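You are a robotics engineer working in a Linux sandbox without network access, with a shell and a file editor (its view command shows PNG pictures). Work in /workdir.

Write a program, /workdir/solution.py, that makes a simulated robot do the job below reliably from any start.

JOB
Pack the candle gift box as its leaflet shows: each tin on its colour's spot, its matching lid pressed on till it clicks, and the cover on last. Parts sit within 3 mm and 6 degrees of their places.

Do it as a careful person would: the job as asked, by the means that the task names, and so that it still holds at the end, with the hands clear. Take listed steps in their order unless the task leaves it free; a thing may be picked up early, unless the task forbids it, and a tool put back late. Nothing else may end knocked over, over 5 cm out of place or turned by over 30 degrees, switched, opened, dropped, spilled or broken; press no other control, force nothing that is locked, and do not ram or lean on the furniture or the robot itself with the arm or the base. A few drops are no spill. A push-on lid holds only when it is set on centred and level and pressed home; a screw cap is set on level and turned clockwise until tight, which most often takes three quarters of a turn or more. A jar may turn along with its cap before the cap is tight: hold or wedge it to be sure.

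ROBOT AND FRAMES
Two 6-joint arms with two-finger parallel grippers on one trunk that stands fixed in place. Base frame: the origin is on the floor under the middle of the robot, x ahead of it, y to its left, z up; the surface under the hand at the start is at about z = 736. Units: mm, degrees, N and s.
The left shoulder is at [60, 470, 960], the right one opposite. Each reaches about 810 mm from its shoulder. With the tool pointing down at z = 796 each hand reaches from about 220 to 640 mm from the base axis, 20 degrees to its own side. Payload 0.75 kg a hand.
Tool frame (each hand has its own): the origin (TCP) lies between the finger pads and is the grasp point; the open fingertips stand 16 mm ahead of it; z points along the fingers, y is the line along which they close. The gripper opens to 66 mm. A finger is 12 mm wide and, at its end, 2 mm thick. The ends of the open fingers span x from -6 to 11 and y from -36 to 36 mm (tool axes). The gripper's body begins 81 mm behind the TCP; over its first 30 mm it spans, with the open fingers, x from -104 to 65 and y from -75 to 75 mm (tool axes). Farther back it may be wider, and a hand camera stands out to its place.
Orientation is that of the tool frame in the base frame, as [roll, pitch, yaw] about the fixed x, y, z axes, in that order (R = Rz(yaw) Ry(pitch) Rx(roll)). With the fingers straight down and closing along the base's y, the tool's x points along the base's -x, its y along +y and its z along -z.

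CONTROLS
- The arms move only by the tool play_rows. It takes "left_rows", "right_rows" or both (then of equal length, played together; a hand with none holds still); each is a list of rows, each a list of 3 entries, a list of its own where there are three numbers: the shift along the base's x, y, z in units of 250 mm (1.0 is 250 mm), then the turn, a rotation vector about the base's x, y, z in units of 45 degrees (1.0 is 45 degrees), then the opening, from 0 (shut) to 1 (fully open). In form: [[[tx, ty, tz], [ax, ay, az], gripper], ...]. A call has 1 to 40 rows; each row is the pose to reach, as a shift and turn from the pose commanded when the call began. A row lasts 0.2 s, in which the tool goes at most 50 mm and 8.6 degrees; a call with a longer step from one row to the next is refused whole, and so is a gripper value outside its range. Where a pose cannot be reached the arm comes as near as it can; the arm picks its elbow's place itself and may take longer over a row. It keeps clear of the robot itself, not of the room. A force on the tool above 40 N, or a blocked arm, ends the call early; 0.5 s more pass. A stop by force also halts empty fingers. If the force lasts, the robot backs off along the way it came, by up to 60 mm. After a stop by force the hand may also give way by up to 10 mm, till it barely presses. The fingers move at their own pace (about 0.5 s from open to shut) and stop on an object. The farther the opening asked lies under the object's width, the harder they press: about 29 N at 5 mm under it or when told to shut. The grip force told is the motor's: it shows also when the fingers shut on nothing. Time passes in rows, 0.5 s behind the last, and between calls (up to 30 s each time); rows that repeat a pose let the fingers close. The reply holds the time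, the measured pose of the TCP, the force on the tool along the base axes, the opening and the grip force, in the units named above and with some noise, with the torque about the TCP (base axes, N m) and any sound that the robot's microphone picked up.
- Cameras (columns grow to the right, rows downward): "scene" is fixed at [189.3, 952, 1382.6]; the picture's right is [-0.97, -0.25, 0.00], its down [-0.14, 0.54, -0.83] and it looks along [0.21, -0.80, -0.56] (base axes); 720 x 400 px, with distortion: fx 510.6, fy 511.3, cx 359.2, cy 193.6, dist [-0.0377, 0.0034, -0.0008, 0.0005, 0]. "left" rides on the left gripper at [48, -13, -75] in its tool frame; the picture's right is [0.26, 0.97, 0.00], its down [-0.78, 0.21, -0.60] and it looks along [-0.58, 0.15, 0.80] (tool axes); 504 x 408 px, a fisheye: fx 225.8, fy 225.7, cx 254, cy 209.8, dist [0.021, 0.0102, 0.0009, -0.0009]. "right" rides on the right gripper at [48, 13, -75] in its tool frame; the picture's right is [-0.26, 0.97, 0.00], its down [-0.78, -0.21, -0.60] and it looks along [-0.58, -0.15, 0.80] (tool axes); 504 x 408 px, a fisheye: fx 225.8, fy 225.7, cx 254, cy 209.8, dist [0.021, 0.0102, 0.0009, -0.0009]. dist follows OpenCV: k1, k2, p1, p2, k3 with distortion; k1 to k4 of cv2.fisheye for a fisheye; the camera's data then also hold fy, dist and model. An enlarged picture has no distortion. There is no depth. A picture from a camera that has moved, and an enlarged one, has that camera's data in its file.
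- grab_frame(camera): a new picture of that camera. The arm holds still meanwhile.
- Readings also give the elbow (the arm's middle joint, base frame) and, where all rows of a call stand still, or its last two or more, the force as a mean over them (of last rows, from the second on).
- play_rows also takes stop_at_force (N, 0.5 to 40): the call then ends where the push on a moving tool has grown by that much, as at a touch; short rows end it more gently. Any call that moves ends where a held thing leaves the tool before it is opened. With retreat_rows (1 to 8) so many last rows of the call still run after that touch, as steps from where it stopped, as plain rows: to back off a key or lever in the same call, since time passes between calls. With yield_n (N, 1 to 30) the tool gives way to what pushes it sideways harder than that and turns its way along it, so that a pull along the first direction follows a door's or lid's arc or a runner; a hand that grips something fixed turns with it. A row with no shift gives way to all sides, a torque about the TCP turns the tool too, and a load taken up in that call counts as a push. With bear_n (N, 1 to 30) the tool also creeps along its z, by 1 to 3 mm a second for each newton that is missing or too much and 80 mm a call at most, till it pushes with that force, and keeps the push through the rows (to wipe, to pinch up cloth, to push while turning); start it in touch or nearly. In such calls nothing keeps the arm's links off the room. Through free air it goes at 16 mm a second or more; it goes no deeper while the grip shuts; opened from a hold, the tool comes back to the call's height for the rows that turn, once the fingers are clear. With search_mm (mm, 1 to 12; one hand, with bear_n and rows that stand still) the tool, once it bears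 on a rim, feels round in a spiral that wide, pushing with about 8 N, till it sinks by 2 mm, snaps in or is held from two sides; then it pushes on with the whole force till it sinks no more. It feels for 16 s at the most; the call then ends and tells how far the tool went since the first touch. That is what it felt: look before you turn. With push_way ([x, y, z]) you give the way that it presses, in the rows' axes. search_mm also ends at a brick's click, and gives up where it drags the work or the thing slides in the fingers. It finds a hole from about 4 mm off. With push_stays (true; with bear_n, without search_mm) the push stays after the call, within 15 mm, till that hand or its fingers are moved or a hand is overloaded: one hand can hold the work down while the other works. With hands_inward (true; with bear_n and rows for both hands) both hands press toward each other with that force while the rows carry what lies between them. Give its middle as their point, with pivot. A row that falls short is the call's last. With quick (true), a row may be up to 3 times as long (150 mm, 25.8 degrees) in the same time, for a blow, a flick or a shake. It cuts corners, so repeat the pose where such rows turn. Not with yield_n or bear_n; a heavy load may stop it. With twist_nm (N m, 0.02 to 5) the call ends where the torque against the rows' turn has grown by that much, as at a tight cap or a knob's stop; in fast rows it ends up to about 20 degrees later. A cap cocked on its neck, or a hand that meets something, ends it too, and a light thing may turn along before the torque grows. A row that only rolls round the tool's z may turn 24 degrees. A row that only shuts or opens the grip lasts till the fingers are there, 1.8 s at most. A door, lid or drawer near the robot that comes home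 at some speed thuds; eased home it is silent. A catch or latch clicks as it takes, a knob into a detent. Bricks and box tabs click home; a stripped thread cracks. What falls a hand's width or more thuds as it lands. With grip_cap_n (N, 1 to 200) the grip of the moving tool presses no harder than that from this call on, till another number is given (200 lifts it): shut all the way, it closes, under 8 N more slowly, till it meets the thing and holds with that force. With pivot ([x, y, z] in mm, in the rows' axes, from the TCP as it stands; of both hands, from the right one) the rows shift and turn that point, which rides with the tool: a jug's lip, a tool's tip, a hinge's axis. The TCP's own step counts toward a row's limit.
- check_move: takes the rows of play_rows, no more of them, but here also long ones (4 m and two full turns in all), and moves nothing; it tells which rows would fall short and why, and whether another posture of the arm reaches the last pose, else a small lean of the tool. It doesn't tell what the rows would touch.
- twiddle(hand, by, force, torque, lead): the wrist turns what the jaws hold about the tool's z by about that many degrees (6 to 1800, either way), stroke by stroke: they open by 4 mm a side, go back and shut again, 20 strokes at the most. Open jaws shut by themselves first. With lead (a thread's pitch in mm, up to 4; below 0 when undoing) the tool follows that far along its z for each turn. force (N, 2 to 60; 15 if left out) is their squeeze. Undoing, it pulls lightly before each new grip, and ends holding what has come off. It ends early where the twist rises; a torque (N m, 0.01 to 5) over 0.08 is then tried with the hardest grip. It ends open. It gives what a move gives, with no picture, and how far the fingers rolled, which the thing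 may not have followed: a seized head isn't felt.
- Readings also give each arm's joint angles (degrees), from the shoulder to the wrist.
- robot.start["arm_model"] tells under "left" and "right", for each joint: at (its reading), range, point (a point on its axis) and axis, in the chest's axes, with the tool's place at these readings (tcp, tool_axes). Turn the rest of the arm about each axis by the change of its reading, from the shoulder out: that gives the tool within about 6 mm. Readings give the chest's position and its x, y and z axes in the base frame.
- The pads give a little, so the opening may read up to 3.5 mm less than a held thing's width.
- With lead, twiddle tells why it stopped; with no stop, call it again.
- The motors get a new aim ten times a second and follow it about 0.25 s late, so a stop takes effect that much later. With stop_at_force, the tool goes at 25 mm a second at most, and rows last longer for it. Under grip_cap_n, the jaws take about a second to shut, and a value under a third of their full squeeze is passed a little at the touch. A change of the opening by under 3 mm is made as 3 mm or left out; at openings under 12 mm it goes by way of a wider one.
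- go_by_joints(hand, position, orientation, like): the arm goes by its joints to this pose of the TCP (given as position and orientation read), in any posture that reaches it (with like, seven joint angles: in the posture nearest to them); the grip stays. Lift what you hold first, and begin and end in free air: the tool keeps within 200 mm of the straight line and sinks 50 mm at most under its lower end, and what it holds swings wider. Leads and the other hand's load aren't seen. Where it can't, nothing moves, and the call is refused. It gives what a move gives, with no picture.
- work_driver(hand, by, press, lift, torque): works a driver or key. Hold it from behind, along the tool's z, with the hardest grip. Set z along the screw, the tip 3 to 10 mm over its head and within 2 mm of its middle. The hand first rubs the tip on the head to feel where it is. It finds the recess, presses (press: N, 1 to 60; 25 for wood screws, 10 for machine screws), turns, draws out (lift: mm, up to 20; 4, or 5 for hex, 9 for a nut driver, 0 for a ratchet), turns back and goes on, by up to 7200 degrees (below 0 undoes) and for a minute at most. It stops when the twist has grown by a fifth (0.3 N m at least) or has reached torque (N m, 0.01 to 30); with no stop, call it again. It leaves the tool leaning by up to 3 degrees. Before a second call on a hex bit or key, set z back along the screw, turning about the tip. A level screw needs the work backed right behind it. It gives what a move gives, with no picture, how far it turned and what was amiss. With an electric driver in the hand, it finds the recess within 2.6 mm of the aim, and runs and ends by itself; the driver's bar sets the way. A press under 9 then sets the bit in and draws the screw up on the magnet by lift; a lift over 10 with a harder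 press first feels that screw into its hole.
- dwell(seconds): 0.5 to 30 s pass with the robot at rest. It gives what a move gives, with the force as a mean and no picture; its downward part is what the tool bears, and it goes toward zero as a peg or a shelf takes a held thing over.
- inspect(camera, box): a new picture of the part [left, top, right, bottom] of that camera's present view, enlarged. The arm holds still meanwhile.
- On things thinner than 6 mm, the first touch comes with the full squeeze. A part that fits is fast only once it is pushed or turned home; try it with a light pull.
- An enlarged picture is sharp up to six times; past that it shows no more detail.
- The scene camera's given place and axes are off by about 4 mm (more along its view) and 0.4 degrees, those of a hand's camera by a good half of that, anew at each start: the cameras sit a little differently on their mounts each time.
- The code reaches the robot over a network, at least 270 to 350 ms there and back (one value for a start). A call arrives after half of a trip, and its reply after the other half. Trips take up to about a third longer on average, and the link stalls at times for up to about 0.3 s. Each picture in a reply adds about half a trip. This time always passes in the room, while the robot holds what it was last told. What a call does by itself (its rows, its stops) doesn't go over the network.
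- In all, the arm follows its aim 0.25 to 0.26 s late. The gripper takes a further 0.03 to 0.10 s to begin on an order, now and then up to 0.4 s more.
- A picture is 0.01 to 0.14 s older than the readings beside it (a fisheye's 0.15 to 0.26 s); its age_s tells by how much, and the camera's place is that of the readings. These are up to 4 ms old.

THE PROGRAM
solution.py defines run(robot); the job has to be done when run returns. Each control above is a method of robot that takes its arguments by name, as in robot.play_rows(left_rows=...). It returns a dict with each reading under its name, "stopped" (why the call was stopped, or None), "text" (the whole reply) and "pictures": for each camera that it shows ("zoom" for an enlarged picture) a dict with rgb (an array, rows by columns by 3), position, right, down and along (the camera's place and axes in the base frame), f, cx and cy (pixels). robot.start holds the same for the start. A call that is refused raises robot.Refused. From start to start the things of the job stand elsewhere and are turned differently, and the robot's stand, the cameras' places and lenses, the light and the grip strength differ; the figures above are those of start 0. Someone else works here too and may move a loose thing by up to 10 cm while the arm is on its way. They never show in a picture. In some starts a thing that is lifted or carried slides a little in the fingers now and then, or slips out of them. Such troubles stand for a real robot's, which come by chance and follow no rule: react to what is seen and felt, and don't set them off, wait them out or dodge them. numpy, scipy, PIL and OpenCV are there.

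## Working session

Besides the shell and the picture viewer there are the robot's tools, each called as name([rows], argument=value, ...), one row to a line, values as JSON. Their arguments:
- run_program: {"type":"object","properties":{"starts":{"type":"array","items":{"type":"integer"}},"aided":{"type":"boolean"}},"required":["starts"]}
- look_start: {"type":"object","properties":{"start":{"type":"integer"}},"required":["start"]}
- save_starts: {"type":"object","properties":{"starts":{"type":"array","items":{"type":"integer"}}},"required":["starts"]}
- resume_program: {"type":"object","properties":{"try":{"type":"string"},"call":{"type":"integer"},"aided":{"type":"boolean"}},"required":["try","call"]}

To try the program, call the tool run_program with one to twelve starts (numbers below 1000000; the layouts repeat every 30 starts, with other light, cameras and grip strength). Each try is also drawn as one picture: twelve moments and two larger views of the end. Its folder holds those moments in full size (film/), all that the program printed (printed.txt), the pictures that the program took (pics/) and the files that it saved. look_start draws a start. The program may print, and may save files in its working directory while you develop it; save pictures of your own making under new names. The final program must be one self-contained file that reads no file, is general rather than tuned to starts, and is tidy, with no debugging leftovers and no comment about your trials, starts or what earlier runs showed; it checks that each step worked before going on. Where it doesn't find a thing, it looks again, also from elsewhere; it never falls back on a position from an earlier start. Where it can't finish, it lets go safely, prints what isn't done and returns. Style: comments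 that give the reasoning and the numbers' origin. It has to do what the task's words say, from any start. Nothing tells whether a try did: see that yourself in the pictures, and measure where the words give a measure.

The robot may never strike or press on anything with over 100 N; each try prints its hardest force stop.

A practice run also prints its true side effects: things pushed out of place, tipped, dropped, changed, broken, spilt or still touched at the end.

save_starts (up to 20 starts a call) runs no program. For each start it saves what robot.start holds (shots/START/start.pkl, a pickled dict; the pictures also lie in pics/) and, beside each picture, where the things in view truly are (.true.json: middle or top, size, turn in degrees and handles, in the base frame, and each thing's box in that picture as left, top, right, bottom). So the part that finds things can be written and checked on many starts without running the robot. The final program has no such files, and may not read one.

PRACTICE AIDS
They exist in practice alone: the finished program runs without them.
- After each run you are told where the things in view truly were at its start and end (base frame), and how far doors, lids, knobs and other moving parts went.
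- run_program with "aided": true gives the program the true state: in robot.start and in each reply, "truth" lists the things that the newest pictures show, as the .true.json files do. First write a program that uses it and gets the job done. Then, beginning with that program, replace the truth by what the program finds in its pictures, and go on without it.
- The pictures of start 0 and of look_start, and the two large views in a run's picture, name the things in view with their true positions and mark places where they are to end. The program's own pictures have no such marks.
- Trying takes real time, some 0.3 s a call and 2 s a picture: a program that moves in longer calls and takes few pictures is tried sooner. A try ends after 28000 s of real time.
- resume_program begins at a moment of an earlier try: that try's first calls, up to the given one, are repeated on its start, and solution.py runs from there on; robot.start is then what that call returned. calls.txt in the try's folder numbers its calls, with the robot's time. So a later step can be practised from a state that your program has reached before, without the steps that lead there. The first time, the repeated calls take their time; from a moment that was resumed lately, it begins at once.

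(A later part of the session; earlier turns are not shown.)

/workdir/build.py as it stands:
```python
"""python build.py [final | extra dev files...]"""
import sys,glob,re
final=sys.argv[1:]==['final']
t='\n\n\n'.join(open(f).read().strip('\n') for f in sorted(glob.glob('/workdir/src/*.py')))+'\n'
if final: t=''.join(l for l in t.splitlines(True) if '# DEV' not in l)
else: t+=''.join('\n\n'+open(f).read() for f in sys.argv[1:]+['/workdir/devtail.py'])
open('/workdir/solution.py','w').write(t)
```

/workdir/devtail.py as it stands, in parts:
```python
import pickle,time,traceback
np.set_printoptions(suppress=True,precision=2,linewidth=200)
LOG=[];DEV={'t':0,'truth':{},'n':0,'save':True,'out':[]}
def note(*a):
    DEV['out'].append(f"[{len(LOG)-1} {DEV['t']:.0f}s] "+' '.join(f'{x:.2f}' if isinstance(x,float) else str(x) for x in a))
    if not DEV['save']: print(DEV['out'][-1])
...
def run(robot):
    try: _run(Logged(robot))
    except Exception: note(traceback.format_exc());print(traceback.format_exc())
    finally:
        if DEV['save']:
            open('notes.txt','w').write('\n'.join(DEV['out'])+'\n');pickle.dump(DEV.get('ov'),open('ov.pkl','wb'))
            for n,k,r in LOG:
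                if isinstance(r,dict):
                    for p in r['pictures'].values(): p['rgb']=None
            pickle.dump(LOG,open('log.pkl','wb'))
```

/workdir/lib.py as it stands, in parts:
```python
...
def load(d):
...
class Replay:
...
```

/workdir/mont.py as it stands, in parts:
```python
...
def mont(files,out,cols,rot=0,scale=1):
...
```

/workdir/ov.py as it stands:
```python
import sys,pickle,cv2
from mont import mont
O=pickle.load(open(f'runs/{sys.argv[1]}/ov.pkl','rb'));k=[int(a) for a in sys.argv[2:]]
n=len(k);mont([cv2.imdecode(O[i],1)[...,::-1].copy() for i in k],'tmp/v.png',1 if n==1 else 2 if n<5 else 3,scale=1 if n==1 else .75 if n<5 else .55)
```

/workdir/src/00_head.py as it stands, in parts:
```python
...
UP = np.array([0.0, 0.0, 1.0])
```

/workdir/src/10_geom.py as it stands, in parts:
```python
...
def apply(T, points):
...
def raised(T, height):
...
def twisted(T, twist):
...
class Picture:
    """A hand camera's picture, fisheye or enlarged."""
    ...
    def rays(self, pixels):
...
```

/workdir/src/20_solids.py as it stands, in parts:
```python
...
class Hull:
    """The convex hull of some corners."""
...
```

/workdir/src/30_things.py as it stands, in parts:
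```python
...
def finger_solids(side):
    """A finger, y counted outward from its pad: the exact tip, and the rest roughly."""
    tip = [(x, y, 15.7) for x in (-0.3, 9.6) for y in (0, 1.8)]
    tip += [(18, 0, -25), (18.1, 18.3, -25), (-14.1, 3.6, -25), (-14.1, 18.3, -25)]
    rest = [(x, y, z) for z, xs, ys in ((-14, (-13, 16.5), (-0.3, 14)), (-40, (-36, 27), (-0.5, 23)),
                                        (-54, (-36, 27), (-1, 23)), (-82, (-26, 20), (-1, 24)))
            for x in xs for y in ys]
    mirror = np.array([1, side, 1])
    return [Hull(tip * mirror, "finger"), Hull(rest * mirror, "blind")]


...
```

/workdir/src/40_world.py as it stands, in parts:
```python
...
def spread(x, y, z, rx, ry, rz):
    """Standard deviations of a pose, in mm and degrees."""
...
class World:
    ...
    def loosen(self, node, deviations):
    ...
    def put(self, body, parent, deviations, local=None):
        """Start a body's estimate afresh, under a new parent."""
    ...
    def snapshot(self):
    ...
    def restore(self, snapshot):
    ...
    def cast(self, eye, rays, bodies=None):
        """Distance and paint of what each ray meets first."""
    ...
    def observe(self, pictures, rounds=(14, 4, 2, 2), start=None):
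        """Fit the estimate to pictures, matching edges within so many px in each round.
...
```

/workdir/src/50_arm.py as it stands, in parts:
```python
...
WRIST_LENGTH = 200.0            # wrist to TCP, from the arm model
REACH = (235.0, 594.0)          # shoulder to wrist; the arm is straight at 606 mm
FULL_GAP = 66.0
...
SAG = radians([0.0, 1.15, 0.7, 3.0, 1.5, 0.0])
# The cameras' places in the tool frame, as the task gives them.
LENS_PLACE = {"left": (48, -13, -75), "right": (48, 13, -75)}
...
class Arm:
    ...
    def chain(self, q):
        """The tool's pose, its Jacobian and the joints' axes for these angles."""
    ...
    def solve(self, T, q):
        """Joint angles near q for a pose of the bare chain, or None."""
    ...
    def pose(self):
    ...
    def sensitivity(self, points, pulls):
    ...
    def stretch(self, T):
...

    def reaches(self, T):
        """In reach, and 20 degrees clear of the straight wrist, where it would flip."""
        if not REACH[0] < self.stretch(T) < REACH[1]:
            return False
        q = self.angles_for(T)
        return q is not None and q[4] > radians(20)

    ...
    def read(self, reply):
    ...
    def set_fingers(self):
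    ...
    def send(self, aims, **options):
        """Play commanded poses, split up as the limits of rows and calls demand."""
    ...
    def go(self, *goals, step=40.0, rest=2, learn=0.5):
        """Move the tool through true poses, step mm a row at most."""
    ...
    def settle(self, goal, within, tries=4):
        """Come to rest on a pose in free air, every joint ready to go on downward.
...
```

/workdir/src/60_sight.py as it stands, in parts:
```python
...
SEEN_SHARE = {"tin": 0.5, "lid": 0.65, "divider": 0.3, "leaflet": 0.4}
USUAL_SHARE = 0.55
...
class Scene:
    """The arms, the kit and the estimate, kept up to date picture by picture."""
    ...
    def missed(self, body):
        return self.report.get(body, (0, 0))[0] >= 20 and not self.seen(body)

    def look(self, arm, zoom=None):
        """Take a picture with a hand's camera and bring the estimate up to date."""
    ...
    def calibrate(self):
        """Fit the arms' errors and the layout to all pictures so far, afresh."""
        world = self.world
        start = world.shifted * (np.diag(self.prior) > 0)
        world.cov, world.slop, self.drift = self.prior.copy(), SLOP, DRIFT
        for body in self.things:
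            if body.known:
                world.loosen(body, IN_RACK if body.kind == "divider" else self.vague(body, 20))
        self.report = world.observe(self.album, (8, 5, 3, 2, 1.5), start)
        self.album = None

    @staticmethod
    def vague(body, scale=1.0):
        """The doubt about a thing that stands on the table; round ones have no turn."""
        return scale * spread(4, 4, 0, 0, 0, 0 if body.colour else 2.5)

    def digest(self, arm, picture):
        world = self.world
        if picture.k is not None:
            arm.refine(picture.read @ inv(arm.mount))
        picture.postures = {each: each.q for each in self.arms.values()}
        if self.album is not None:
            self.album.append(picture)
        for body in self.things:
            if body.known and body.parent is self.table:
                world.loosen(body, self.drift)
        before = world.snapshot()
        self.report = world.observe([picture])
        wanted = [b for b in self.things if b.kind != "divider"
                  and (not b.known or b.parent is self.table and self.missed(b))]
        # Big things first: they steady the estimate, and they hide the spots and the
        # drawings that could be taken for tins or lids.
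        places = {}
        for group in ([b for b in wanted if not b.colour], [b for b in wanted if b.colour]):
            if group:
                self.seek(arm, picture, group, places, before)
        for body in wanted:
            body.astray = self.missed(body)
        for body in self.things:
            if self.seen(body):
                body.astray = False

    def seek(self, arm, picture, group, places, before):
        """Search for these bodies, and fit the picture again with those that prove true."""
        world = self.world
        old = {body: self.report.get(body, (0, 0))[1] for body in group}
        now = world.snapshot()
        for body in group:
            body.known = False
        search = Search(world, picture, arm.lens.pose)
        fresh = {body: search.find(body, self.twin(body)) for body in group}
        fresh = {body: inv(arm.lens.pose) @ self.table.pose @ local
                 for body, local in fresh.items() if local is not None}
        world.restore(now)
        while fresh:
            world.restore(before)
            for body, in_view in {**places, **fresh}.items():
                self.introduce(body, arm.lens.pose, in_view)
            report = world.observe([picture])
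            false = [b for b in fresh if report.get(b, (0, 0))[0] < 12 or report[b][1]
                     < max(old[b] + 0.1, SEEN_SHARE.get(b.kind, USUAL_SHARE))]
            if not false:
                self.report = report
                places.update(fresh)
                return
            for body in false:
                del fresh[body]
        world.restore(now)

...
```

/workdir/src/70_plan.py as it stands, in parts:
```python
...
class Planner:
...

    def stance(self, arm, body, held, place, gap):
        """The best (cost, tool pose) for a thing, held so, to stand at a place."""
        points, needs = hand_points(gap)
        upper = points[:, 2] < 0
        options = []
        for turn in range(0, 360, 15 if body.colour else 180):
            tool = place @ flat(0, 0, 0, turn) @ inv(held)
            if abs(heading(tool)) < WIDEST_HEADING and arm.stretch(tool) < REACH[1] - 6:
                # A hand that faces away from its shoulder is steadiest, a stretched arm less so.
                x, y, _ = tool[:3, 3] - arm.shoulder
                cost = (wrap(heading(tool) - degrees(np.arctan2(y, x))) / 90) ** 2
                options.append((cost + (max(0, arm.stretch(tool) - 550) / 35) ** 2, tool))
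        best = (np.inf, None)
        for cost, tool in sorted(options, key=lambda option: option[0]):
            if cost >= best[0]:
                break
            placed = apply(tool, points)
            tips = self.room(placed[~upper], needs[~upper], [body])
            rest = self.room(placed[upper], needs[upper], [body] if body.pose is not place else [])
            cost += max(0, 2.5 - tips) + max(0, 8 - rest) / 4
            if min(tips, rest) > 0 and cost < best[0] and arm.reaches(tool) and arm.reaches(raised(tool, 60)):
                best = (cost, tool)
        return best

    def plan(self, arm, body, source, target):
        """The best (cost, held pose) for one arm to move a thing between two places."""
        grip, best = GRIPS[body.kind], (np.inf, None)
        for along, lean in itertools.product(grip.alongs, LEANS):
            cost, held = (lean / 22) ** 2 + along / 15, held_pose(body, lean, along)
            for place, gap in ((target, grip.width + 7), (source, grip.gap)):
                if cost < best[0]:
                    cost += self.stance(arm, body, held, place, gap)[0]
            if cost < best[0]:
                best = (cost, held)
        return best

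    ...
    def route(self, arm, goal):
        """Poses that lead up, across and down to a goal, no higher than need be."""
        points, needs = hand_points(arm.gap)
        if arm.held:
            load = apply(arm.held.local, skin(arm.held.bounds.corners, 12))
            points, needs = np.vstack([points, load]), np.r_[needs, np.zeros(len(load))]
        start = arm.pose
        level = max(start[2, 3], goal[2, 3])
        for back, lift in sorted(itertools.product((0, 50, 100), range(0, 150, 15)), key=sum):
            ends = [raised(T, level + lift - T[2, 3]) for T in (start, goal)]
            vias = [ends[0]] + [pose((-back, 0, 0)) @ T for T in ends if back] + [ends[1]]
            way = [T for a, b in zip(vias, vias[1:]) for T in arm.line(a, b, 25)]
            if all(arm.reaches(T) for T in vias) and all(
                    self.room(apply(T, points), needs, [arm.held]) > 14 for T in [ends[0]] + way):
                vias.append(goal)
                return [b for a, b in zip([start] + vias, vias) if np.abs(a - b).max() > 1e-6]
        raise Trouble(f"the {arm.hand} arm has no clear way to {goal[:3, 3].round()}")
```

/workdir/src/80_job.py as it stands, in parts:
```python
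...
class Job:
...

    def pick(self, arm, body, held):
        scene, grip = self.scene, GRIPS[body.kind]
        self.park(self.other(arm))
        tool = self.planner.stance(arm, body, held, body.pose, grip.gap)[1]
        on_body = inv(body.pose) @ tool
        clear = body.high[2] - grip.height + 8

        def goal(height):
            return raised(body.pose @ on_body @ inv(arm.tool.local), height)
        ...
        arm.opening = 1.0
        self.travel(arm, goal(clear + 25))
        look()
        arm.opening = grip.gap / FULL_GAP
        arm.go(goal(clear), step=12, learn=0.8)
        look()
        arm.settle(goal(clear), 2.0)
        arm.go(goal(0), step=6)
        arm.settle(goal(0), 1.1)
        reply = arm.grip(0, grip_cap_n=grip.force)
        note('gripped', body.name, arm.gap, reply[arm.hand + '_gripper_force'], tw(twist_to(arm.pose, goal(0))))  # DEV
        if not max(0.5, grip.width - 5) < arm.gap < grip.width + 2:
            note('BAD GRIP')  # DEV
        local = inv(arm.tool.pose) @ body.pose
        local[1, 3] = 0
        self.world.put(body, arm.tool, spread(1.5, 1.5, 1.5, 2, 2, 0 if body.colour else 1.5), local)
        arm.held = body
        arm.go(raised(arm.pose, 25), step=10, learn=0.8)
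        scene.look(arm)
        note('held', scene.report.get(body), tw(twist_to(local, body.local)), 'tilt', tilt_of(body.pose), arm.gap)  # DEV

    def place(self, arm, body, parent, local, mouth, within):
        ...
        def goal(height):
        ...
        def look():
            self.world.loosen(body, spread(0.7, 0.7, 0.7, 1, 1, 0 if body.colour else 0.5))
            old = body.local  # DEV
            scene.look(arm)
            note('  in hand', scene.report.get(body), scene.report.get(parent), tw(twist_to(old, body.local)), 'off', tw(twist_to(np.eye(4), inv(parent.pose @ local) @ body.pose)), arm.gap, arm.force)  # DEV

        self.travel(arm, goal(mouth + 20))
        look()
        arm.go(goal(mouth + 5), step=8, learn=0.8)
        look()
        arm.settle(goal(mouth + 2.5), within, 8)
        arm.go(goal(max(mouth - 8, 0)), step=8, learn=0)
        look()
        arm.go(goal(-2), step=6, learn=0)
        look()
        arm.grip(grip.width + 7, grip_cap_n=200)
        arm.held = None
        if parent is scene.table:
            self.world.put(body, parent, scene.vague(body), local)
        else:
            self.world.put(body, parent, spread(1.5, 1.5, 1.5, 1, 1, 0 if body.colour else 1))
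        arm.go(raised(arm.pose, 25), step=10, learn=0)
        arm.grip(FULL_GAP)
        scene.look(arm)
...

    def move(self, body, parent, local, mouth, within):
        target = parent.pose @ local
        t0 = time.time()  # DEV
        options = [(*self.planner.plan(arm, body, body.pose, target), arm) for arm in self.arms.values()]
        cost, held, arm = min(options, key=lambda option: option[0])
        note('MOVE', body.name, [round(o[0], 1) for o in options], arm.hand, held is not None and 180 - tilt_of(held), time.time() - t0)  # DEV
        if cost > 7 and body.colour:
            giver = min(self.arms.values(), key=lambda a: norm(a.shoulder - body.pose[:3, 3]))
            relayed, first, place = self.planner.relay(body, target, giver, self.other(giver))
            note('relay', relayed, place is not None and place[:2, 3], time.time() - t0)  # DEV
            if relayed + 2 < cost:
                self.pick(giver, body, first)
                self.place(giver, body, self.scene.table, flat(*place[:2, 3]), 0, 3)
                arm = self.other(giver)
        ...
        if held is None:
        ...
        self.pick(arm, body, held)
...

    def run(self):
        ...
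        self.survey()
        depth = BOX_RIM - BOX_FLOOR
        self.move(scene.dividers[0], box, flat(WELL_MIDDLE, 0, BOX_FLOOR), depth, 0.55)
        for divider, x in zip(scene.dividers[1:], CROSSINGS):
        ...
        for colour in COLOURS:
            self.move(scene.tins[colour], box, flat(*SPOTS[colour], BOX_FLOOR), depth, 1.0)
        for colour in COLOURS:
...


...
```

```bash
cd /workdir && sed -i 's/^np.set_printoptions(suppress=True,precision=2,linewidth=200)/np.set_printoptions(suppress=True,precision=2,linewidth=200,legacy="1.25")/' devtail.py; python ov.py 009_start8 30 34 38 44
```

```text
(no output)
```

View /workdir/tmp/v.png

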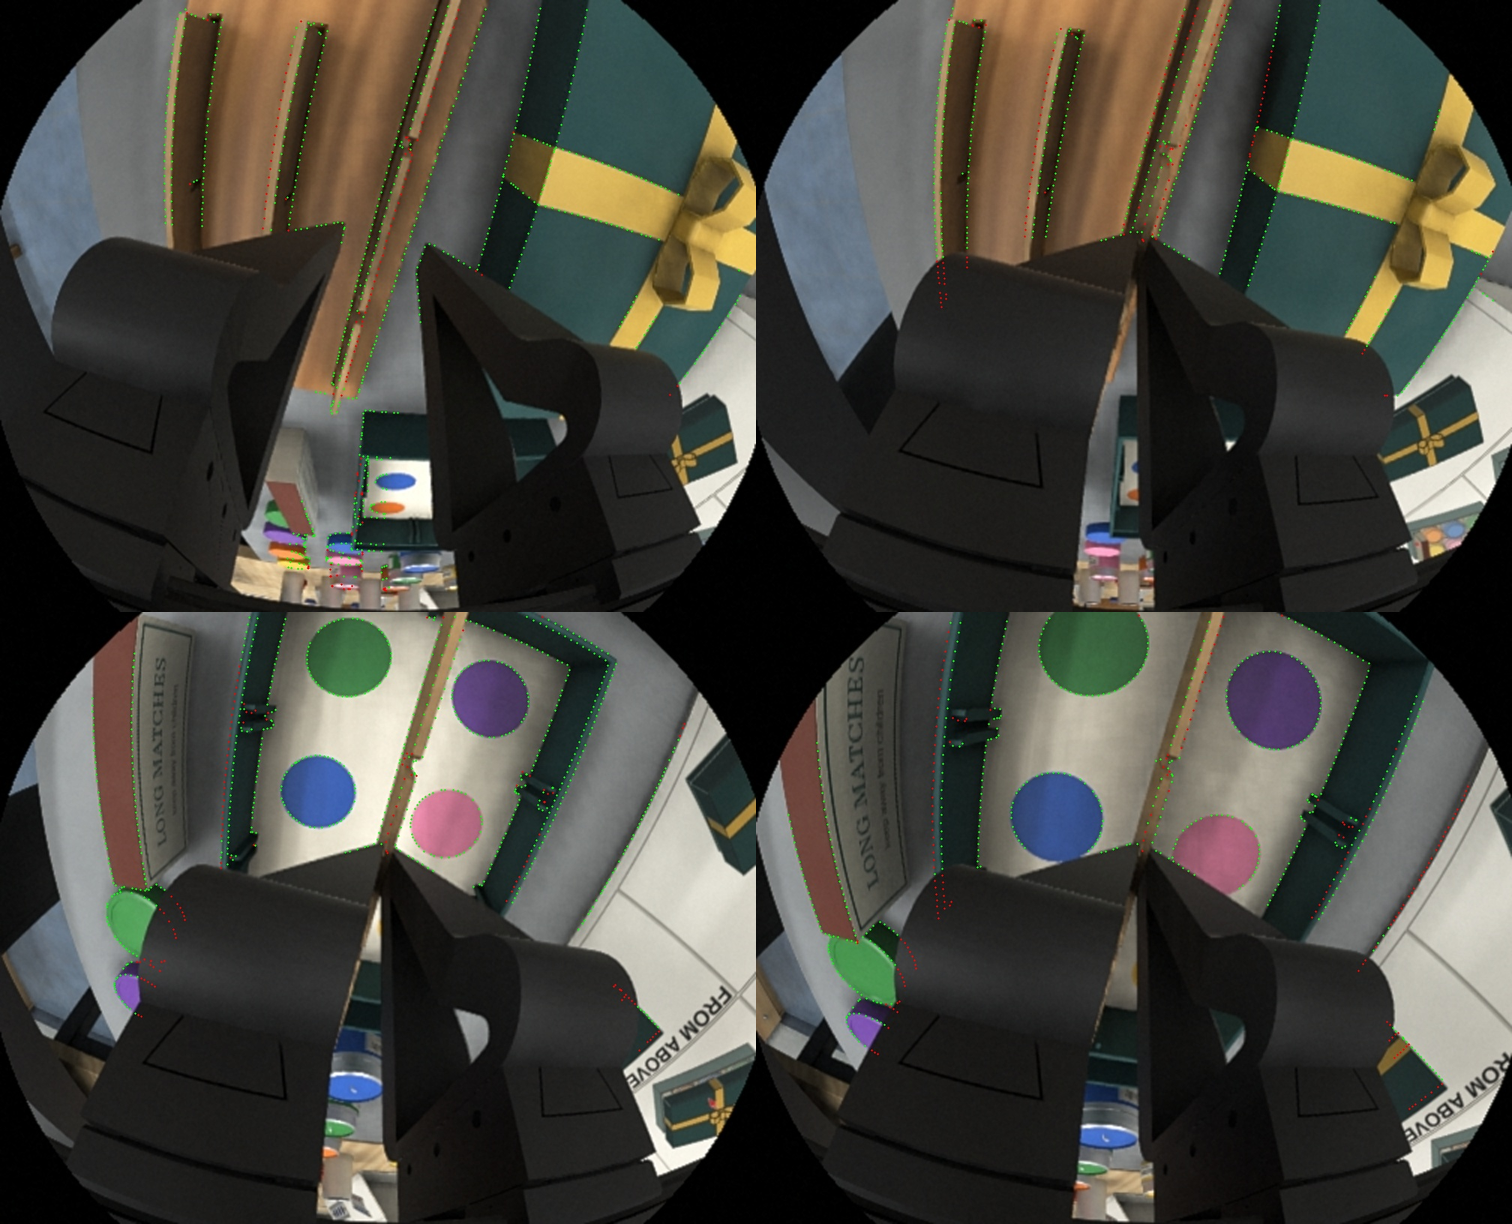

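```bash
cd /workdir && cat > c1.py <<'EOF'
from lib import *
L=load('009_start8');S=Scene(Replay(L));ims=[]
for i,(n,k,r) in enumerate(L):
    if i in(38,28):
        p=Picture(a,r['pictures']['left']);a.set_fingers();a.lens.local[:3,3]=[46.5,-11.2,-76.3]
        px=np.stack(np.meshgrid(np.arange(504),np.arange(408)),-1);pa=S.world.cast(a.lens.pose[:3,3],p.rays(px).reshape(-1,3)@a.lens.pose[:3,:3].T)[1].reshape(408,504,4)
        im=np.clip(p.rgb*1.6,0,255);im[...,0]+=70*(pa[...,3]==0);ims.append(np.clip(im,0,255).astype(np.uint8))
    if n!='play_rows': continue
    h=list(k)[0][:-5];a=S.arms[h];rows=k[h+'_rows'];a.command=twisted(a.command,np.r_[np.array(rows[-1][0])*250,radians(np.array(rows[-1][1])*45)])
    a.read(r);qc=a.solve(a.command,a.q)
    if i in(95,96,97,98,100,102): print(i,'cmd-read',degrees(qc-a.q),'tau',-a.chain(a.q)[1].T@np.r_[a.force/1000,r[h+'_wrist_torque']],a.force,r[h+'_wrist_torque'])
mont(ims,'tmp/v.png',2,scale=1.3)
EOF
python - <<'EOF'
p='/workdir/src/30_things.py';t=open(p).read()
t=t.replace('''    return [Hull(tip * mirror, "finger"), Hull(rest * mirror, "blind")]''','''    knuckle = list(itertools.product((-10, 24), (15, 32), (-60, -38)))
    return [Hull(tip * mirror, "finger"), Hull(rest * mirror, "blind"), Hull(knuckle * mirror, "blind")]''')
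open(p,'w').write(t)
EOF
python c1.py; grep -v "look\|settle" runs/009_start0/notes.txt | sed 's/np.float64//g; s/\(0\.[0-9][0-9]\)[0-9]*/\1/g' | cut -c1-200 | tail -52 | head -36
```

```text
95 cmd-read [ 0.31 -0.4   0.19  0.03 -0.32  0.31] tau [-0.09  0.44  0.66  0.1   0.22  0.04] [ 1.  -0.8  0.7] [0.04, 0.02, -0.03]
96 cmd-read [ 0.51 -0.46  0.23 -0.31 -0.3   0.54] tau [ 0.48  0.76  0.68  0.16  0.09 -0.02] [1.3 0.5 1.6] [-0.01, 0.02, 0.02]
97 cmd-read [ 0.15 -0.54  0.15 -0.08 -0.31 -0.2 ] tau [ 0.1   0.37 -0.16 -0.02 -0.16 -0.05] [-1.   0.8  1.2] [-0.03, -0.06, 0.04]
98 cmd-read [-0.28 -0.03  0.29 -0.1  -0.37  0.23] tau [-0.51  2.84  1.07  0.06 -0.11  0.  ] [-2.4  0.   7.7] [0.1, 0.0, 0.03]
100 cmd-read [-0.38  2.47  0.74  0.48 -1.2   0.14] tau [-0.47 12.17  3.21  0.43 -1.26  0.07] [-11.2   5.7  34.2] [0.28, 0.21, 0.03]
102 cmd-read [-0.25 -0.35  0.12  0.42 -0.09  0.13] tau [-0.19  0.51  0.24  0.04  0.    0.04] [-0.3 -0.3  1.4] [0.06, 0.03, -0.02]
[146 315s]   in hand (120, (0.7)) (611, (0.81)) [ 0.05 -0.02 -0.12 -0.    0.02  0.  ] off [-0.5   3.43 32.91  0.08  0.71  0.32] 46.70 [-4.6  3.3  0.4]
[151 324s]   in hand (129, (0.68)) (599, (0.80)) [ 0.   -0.14 -0.07  0.16  0.03  0.  ] off [ 0.07 -0.03 22.09 -0.28 -0.18  0.09] 46.70 [ 1.  -1.   0.4]
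[153 327s]   in hand (121, (0.66)) (578, (0.77)) [-0.25  0.13  0.22 -0.17 -0.25 -0.  ] off [ 0.7  -0.17  0.13 -0.19 -0.59  0.1 ] 46.70 [ 0.5 -0.6  2.4]
[157 334s] placed orange tin (114, (0.70)) [ 0.2   0.57 -0.51 -0.07 -0.05  0.05]
[157 334s] MOVE blue tin [(3.3), inf] left 34.00 0.09
[168 357s] gripped blue tin 46.70 29.40 [ 0.74  0.36  2.01 -0.06 -0.17  0.06]
[170 359s] held (111, (0.85)) [ 0.22 -0.09 -0.2   0.25  0.65 -0.17] tilt 0.99 46.70
[172 364s]   in hand (136, (0.74)) (417, (0.74)) [ 0.04 -0.05 -0.07  0.06 -0.05 -0.04] off [ 2.23  2.77 52.31  0.15 -0.5  -0.16] 46.70 [-0.3 -0.4  0.4]
[174 366s]   in hand (130, (0.76)) (424, (0.83)) [-0.18  0.09  0.15 -0.04 -0.18  0.02] off [ 2.45 -0.07 36.36 -0.14 -0.5   0.08] 46.70 [ 0.9 -0.2  0.1]
[179 376s]   in hand (133, (0.64)) (447, (0.81)) [-0.02 -0.07 -0.06  0.03 -0.09 -0.02] off [-1.48 -0.23 20.33 -0.14  0.43 -0.02] 46.70 [-2.3  2.4  0.7]
[181 379s]   in hand (98, (0.60)) (351, (0.76)) [ 0.25  0.01 -0.42 -0.05  0.3   0.04] off [ 0.43 -0.51  0.32 -0.14  0.07  0.23] 46.70 [-2.4  0.8  3.7]
[185 386s] placed blue tin (98, (0.72)) [ 0.62  0.47 -0.21 -0.57  0.43  0.22]
[185 386s] MOVE green tin [(4.3), inf] left 42.00 0.15
[195 407s] gripped green tin 46.70 29.20 [-1.11  1.6   1.82 -0.43 -0.1  -0.1 ]
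[197 410s] held (111, (0.81)) [ 0.41 -0.33 -0.53  0.29  0.59 -0.26] tilt 0.65 46.70
[199 415s]   in hand (131, (0.69)) (356, (0.78)) [-0.08  0.04 -0.1  -0.1  -0.33  0.08] off [-4.29  0.69 47.44 -0.16 -0.08 -0.04] 46.70 [-0.8 -0.7 -0.1]
[201 418s]   in hand (125, (0.69)) (357, (0.79)) [ 0.12 -0.03  0.    0.05  0.22 -0.05] off [-1.18  1.37 32.04 -0.04  0.8   0.28] 46.70 [-2.2  1.   0.7]
[205 425s]   in hand (126, (0.64)) (339, (0.76)) [ 0.07 -0.09 -0.05  0.05  0.06 -0.04] off [ 0.93 -0.05 22.75  0.15  0.15  0.36] 46.70 [-1.7 -0.1  1.3]
[207 429s]   in hand (91, (0.57)) (275, (0.66)) [ 0.17  0.18 -0.   -0.05  0.59  0.06] off [ 1.05 -0.95 -0.08  0.32  0.3   0.34] 46.70 [-3.6  1.5  5.1]
[211 436s] placed green tin (102, (0.68)) [ 1.49  0.92 -0.48 -0.48  0.49  0.31]
[211 436s] MOVE yellow tin [inf, inf] left False 0.11
[211 436s] relay 3.56 [520.   0.] 0.27
[219 458s] gripped yellow tin 46.70 28.70 [ 0.07  1.75  1.55  0.16 -0.19 -0.31]
[221 460s] held (106, (0.90)) [ 0.8   0.26 -0.83 -0.36  0.56  0.18] tilt 1.28 46.70
[223 464s]   in hand (113, (0.87)) None [ 0.04 -0.08  0.14  0.06  0.09 -0.03] off [-1.24  4.12 23.6  -0.25 -0.31  0.4 ] 46.70 [-0.1  0.   0.2]
[225 467s]   in hand (105, (0.89)) None [-0.   -0.04  0.07  0.04  0.04 -0.02] off [ 2.6  -2.24  7.6  -0.01 -0.29 -0.15] 46.70 [ 1.1  0.5 -0.1]
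[228 472s]   in hand (100, (0.9)) None [ 0.18  0.05 -0.24 -0.04  0.26  0.02] off [ 0.44 -0.9   0.2  -0.32  0.49 -0.  ] 46.70 [-5.7 -6.3  3. ]
[230 475s]   in hand (107, (0.87)) None [ 0.11  0.04 -0.02 -0.04  0.22  0.02] off [ 0.66  2.3   0.36 -0.02 -0.07  0.26] 46.70 [ 6.3  5.6 -0.7]
[234 481s] placed yellow tin (103, (0.87)) [ 0.31  2.54 -0.   -0.   -0.   -0.  ]
[235 488s] Traceback (most recent call last):
  File "solution.py", line 1510, in run
    try: _run(Logged(robot))
         ~~~~^^^^^^^^^^^^^^^
  File "solution.py", line 1464, in run
    Job(robot).run()
    ~~~~~~~~~~~~~~^^
```

View /workdir/tmp/v.png

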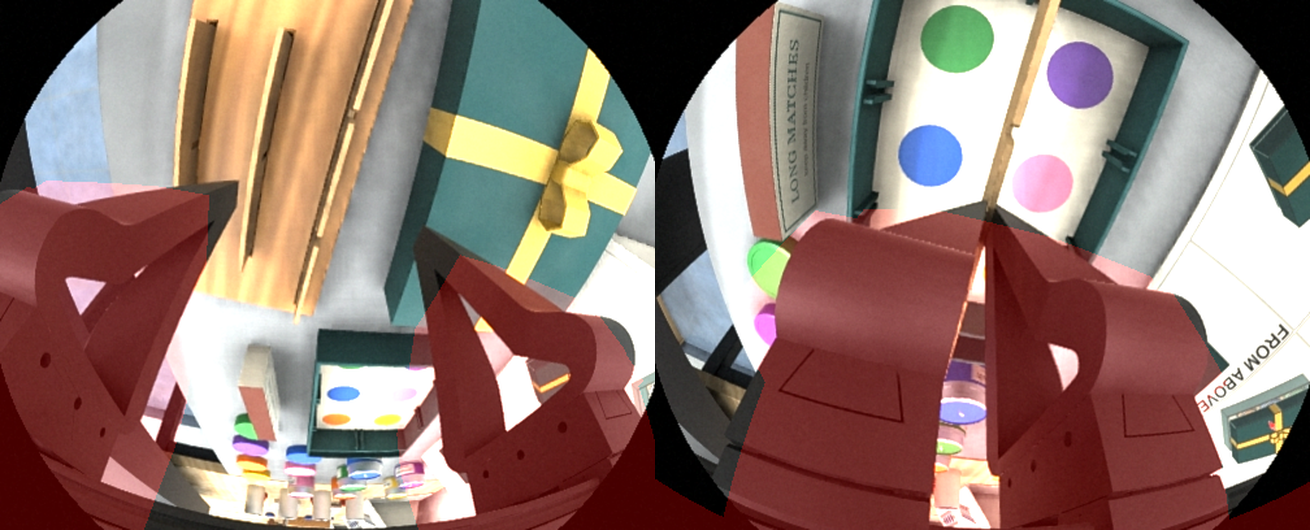

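```bash
cd /workdir; python - <<'EOF'
p='src/30_things.py';t=open(p).read();t=t.replace("(15, 32), (-60","(15, 35), (-60");open(p,'w').write(t)
p='src/50_arm.py';t=open(p).read()
t=t.replace('''    def reaches(self, T):
        """In reach, and 20 degrees clear of the straight wrist, where it would flip."""
        if not REACH[0] < self.stretch(T) < REACH[1]:''','''    def reaches(self, T, margin=0.0):
        """In reach, and clear of the straight wrist, where it would flip (mm, degrees)."""
        if not REACH[0] < self.stretch(T) < REACH[1] - margin:''').replace("q[4] > radians(20)","q[4] > radians(13 + margin)").replace("(235.0, 594.0)","(235.0, 598.0)")
t=t.replace("# The cameras' places","""# N mm a radian, from how far the joints gave way under a push of 35 N.
STIFFNESS = np.array([240, 240, 240, 60, 70, 60]) * 1000.0
# The cameras' places""")
t=t.rstrip()+'''

    def push(self, point, more):
        """Add a force at a point of the hand that is in touch, without slipping sideways."""
        torque = self.sensitivity(point[None], np.asarray(more, float)[None])[0]
        q = self.solve(self.command, self.q)
        aims = [self.chain(q + torque / STIFFNESS * u)[0] for u in (0.33, 0.67, 1, 1, 1)]
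        return self.send(aims)
'''
open(p,'w').write(t)
p='src/60_sight.py';t=open(p).read()
t=t.replace('''        wanted = [b for b in self.things if b.kind != "divider"
                  and (not b.known or b.parent is self.table and self.missed(b))]
''','''        nudged = [b for b in self.things if self.missed(b) and not self.missed(b.parent)]
        if nudged:
            before = self.refit(picture, nudged, before)
        wanted = [b for b in self.things if b.kind != "divider"
                  and (not b.known or b.parent is self.table and self.missed(b))]
''').replace('''    def seek(self''','''    def refit(self, picture, group, before):
        """Fit again with these bodies free to have shifted; keep that for those it helps."""
        world, now = self.world, self.world.snapshot()
        while group:
            world.restore(before)
            for body in group:
                world.loosen(body, self.vague(body, 1.5) if body.parent is self.table
                             else spread(3, 3, 3, 3, 3, 0 if body.colour else 2))
            loose = world.snapshot()
            report = world.observe([picture], (24, 8, 3, 2))
            helped = [b for b in group if report.get(b, (0, 0))[1]
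                      > max(self.report[b][1] + 0.2, SEEN_SHARE.get(b.kind, USUAL_SHARE))]
            if helped == group:
                note('REFIT', [(b.name, self.report[b], report[b]) for b in group])  # DEV
                self.report = report
                return loose
            group = helped
        world.restore(now)
        return before

    def seek(self''').replace("        self.album = None\n","        self.album, self.leaflet.worth = None, 0\n").replace("return self.report.get(body, (0, 0))[0] >= 20 and not","return self.report.get(body, (0, 0))[0] >= 25 and body.worth > 0 and not")
t=t.replace("                places.update(fresh)\n","                places.update(fresh)\n                note('FOUND', [b.name for b in fresh])  # DEV\n")
open(p,'w').write(t)
p='src/70_plan.py';t=open(p).read()
t=t.replace("place, gap):\n        \"\"\"The best","place, gap, margin=0.3):\n        \"\"\"The best").replace("REACH[1] - 6:","REACH[1]:")
t=t.replace("if min(tips, rest) > 0 and cost < best[0] and arm.reaches(tool) and arm.reaches(raised(tool, 60)):","if (cost < best[0] and min(tips, rest - 2) > 4 * (margin - 1)\n                    and all(arm.reaches(raised(tool, h), 10 * margin) for h in (0, 55))):").replace("held, place, gap)[0]","held, place, gap, 1.0)[0]")
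t=t.replace("level = max(start[2, 3], goal[2, 3])","level = min(start[2, 3], goal[2, 3])").replace("raised(T, level + lift - T[2, 3])","raised(T, max(0, level + lift - T[2, 3]))").replace("(lean / 22) ** 2 +","(lean / 22) ** 2 + max(0, lean - 34) / 2 +")
open(p,'w').write(t)
p='src/80_job.py';t=open(p).read()
t=t.replace("self.world.put(body, arm.tool, spread(1.5, 1.5, 1.5, 2, 2, 0 if body.colour else 1.5), local)","self.world.put(body, arm.tool, self.play(body), local)")
t=t.replace("self.world.loosen(body, spread(0.7, 0.7, 0.7, 1, 1, 0 if body.colour else 0.5))","self.world.loosen(body, 0.4 * self.play(body))")
t=t.replace('''    def pick(self''','''    @staticmethod
    def play(body):
        if body.kind == "divider":
            return spread(0.6, 0.5, 0.1, 1, 0.1, 1)
        return spread(1.5, 1.5, 1.5, 2, 2, 0 if body.colour else 1.5)

    def pick(self''')
t=t.replace('''        arm.settle(goal(mouth + 2.5), within, 8)
        arm.go(goal(max(mouth - 8, 0)), step=8, learn=0)
        look()
        arm.go(goal(-2), step=6, learn=0)
        look()
''','''        for _ in range(8):
            arm.settle(goal(mouth + 2), within, 5)
            for height in sorted({max(mouth - 9, 0), max(mouth - 19, 0), 0}, reverse=True):
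                arm.go(goal(height - 1), step=20, learn=0)
                short = arm.pose[2, 3] - goal(height)[2, 3]
                note('  down', float(height), 'short', float(short), arm.force)  # DEV
                if short > 2:
                    break
            self.world.loosen(scene.box, scene.vague(scene.box, 0.4))
            look()
            if short <= 2 or body.kind in ("lid", "cover"):
                break
            note('BLOCKED')  # DEV
            arm.go(goal(mouth + 6), step=8, learn=0)
            look()
        if body.kind == "lid" and parent.name != "table":
            for force in (10, 17, 24, 31):
                reply = arm.push(apply(body.pose, (0, 0, 8)), arm.force * (0.5, 0.5, 1) - UP * force)
                note('PUSH', force, arm.force)  # DEV
                look()
                if "click" in reply["text"]:
                    break
''')
t=t.replace("    def move(self, body, parent, local, mouth, within):","""    def move(self, *what):
        for _ in range(3):
            try:
                return self.move_once(*what)
            except Trouble as trouble:
                note('TROUBLE', trouble)  # DEV
                if any(arm.held for arm in self.arms.values()):
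                    for arm in self.arms.values():
                        self.scene.look(arm)
                    raise

    def move_once(self, body, parent, local, mouth, within):""").replace("depth, 0.55","depth, 0.7").replace("depth, 1.0","depth, 1.3").replace("12, 0.7","12, 0.9").replace("arm.settle(goal(0), 1.1)","arm.settle(goal(0), 1.4)")
open(p,'w').write(t)
p='devtail.py';t=open(p).read();t=t.replace("import pickle,","import re,pickle,").replace("else str(x) for x in a))","else re.sub(r'(\\.\\d\\d)\\d+',r'\\1',re.sub(r' +',' ',str(x))) for x in a))").replace("print(traceback.format_exc())","print(traceback.format_exc()[-200:])");open(p,'w').write(t)
EOF
python build.py
```

```text
(no output)
```

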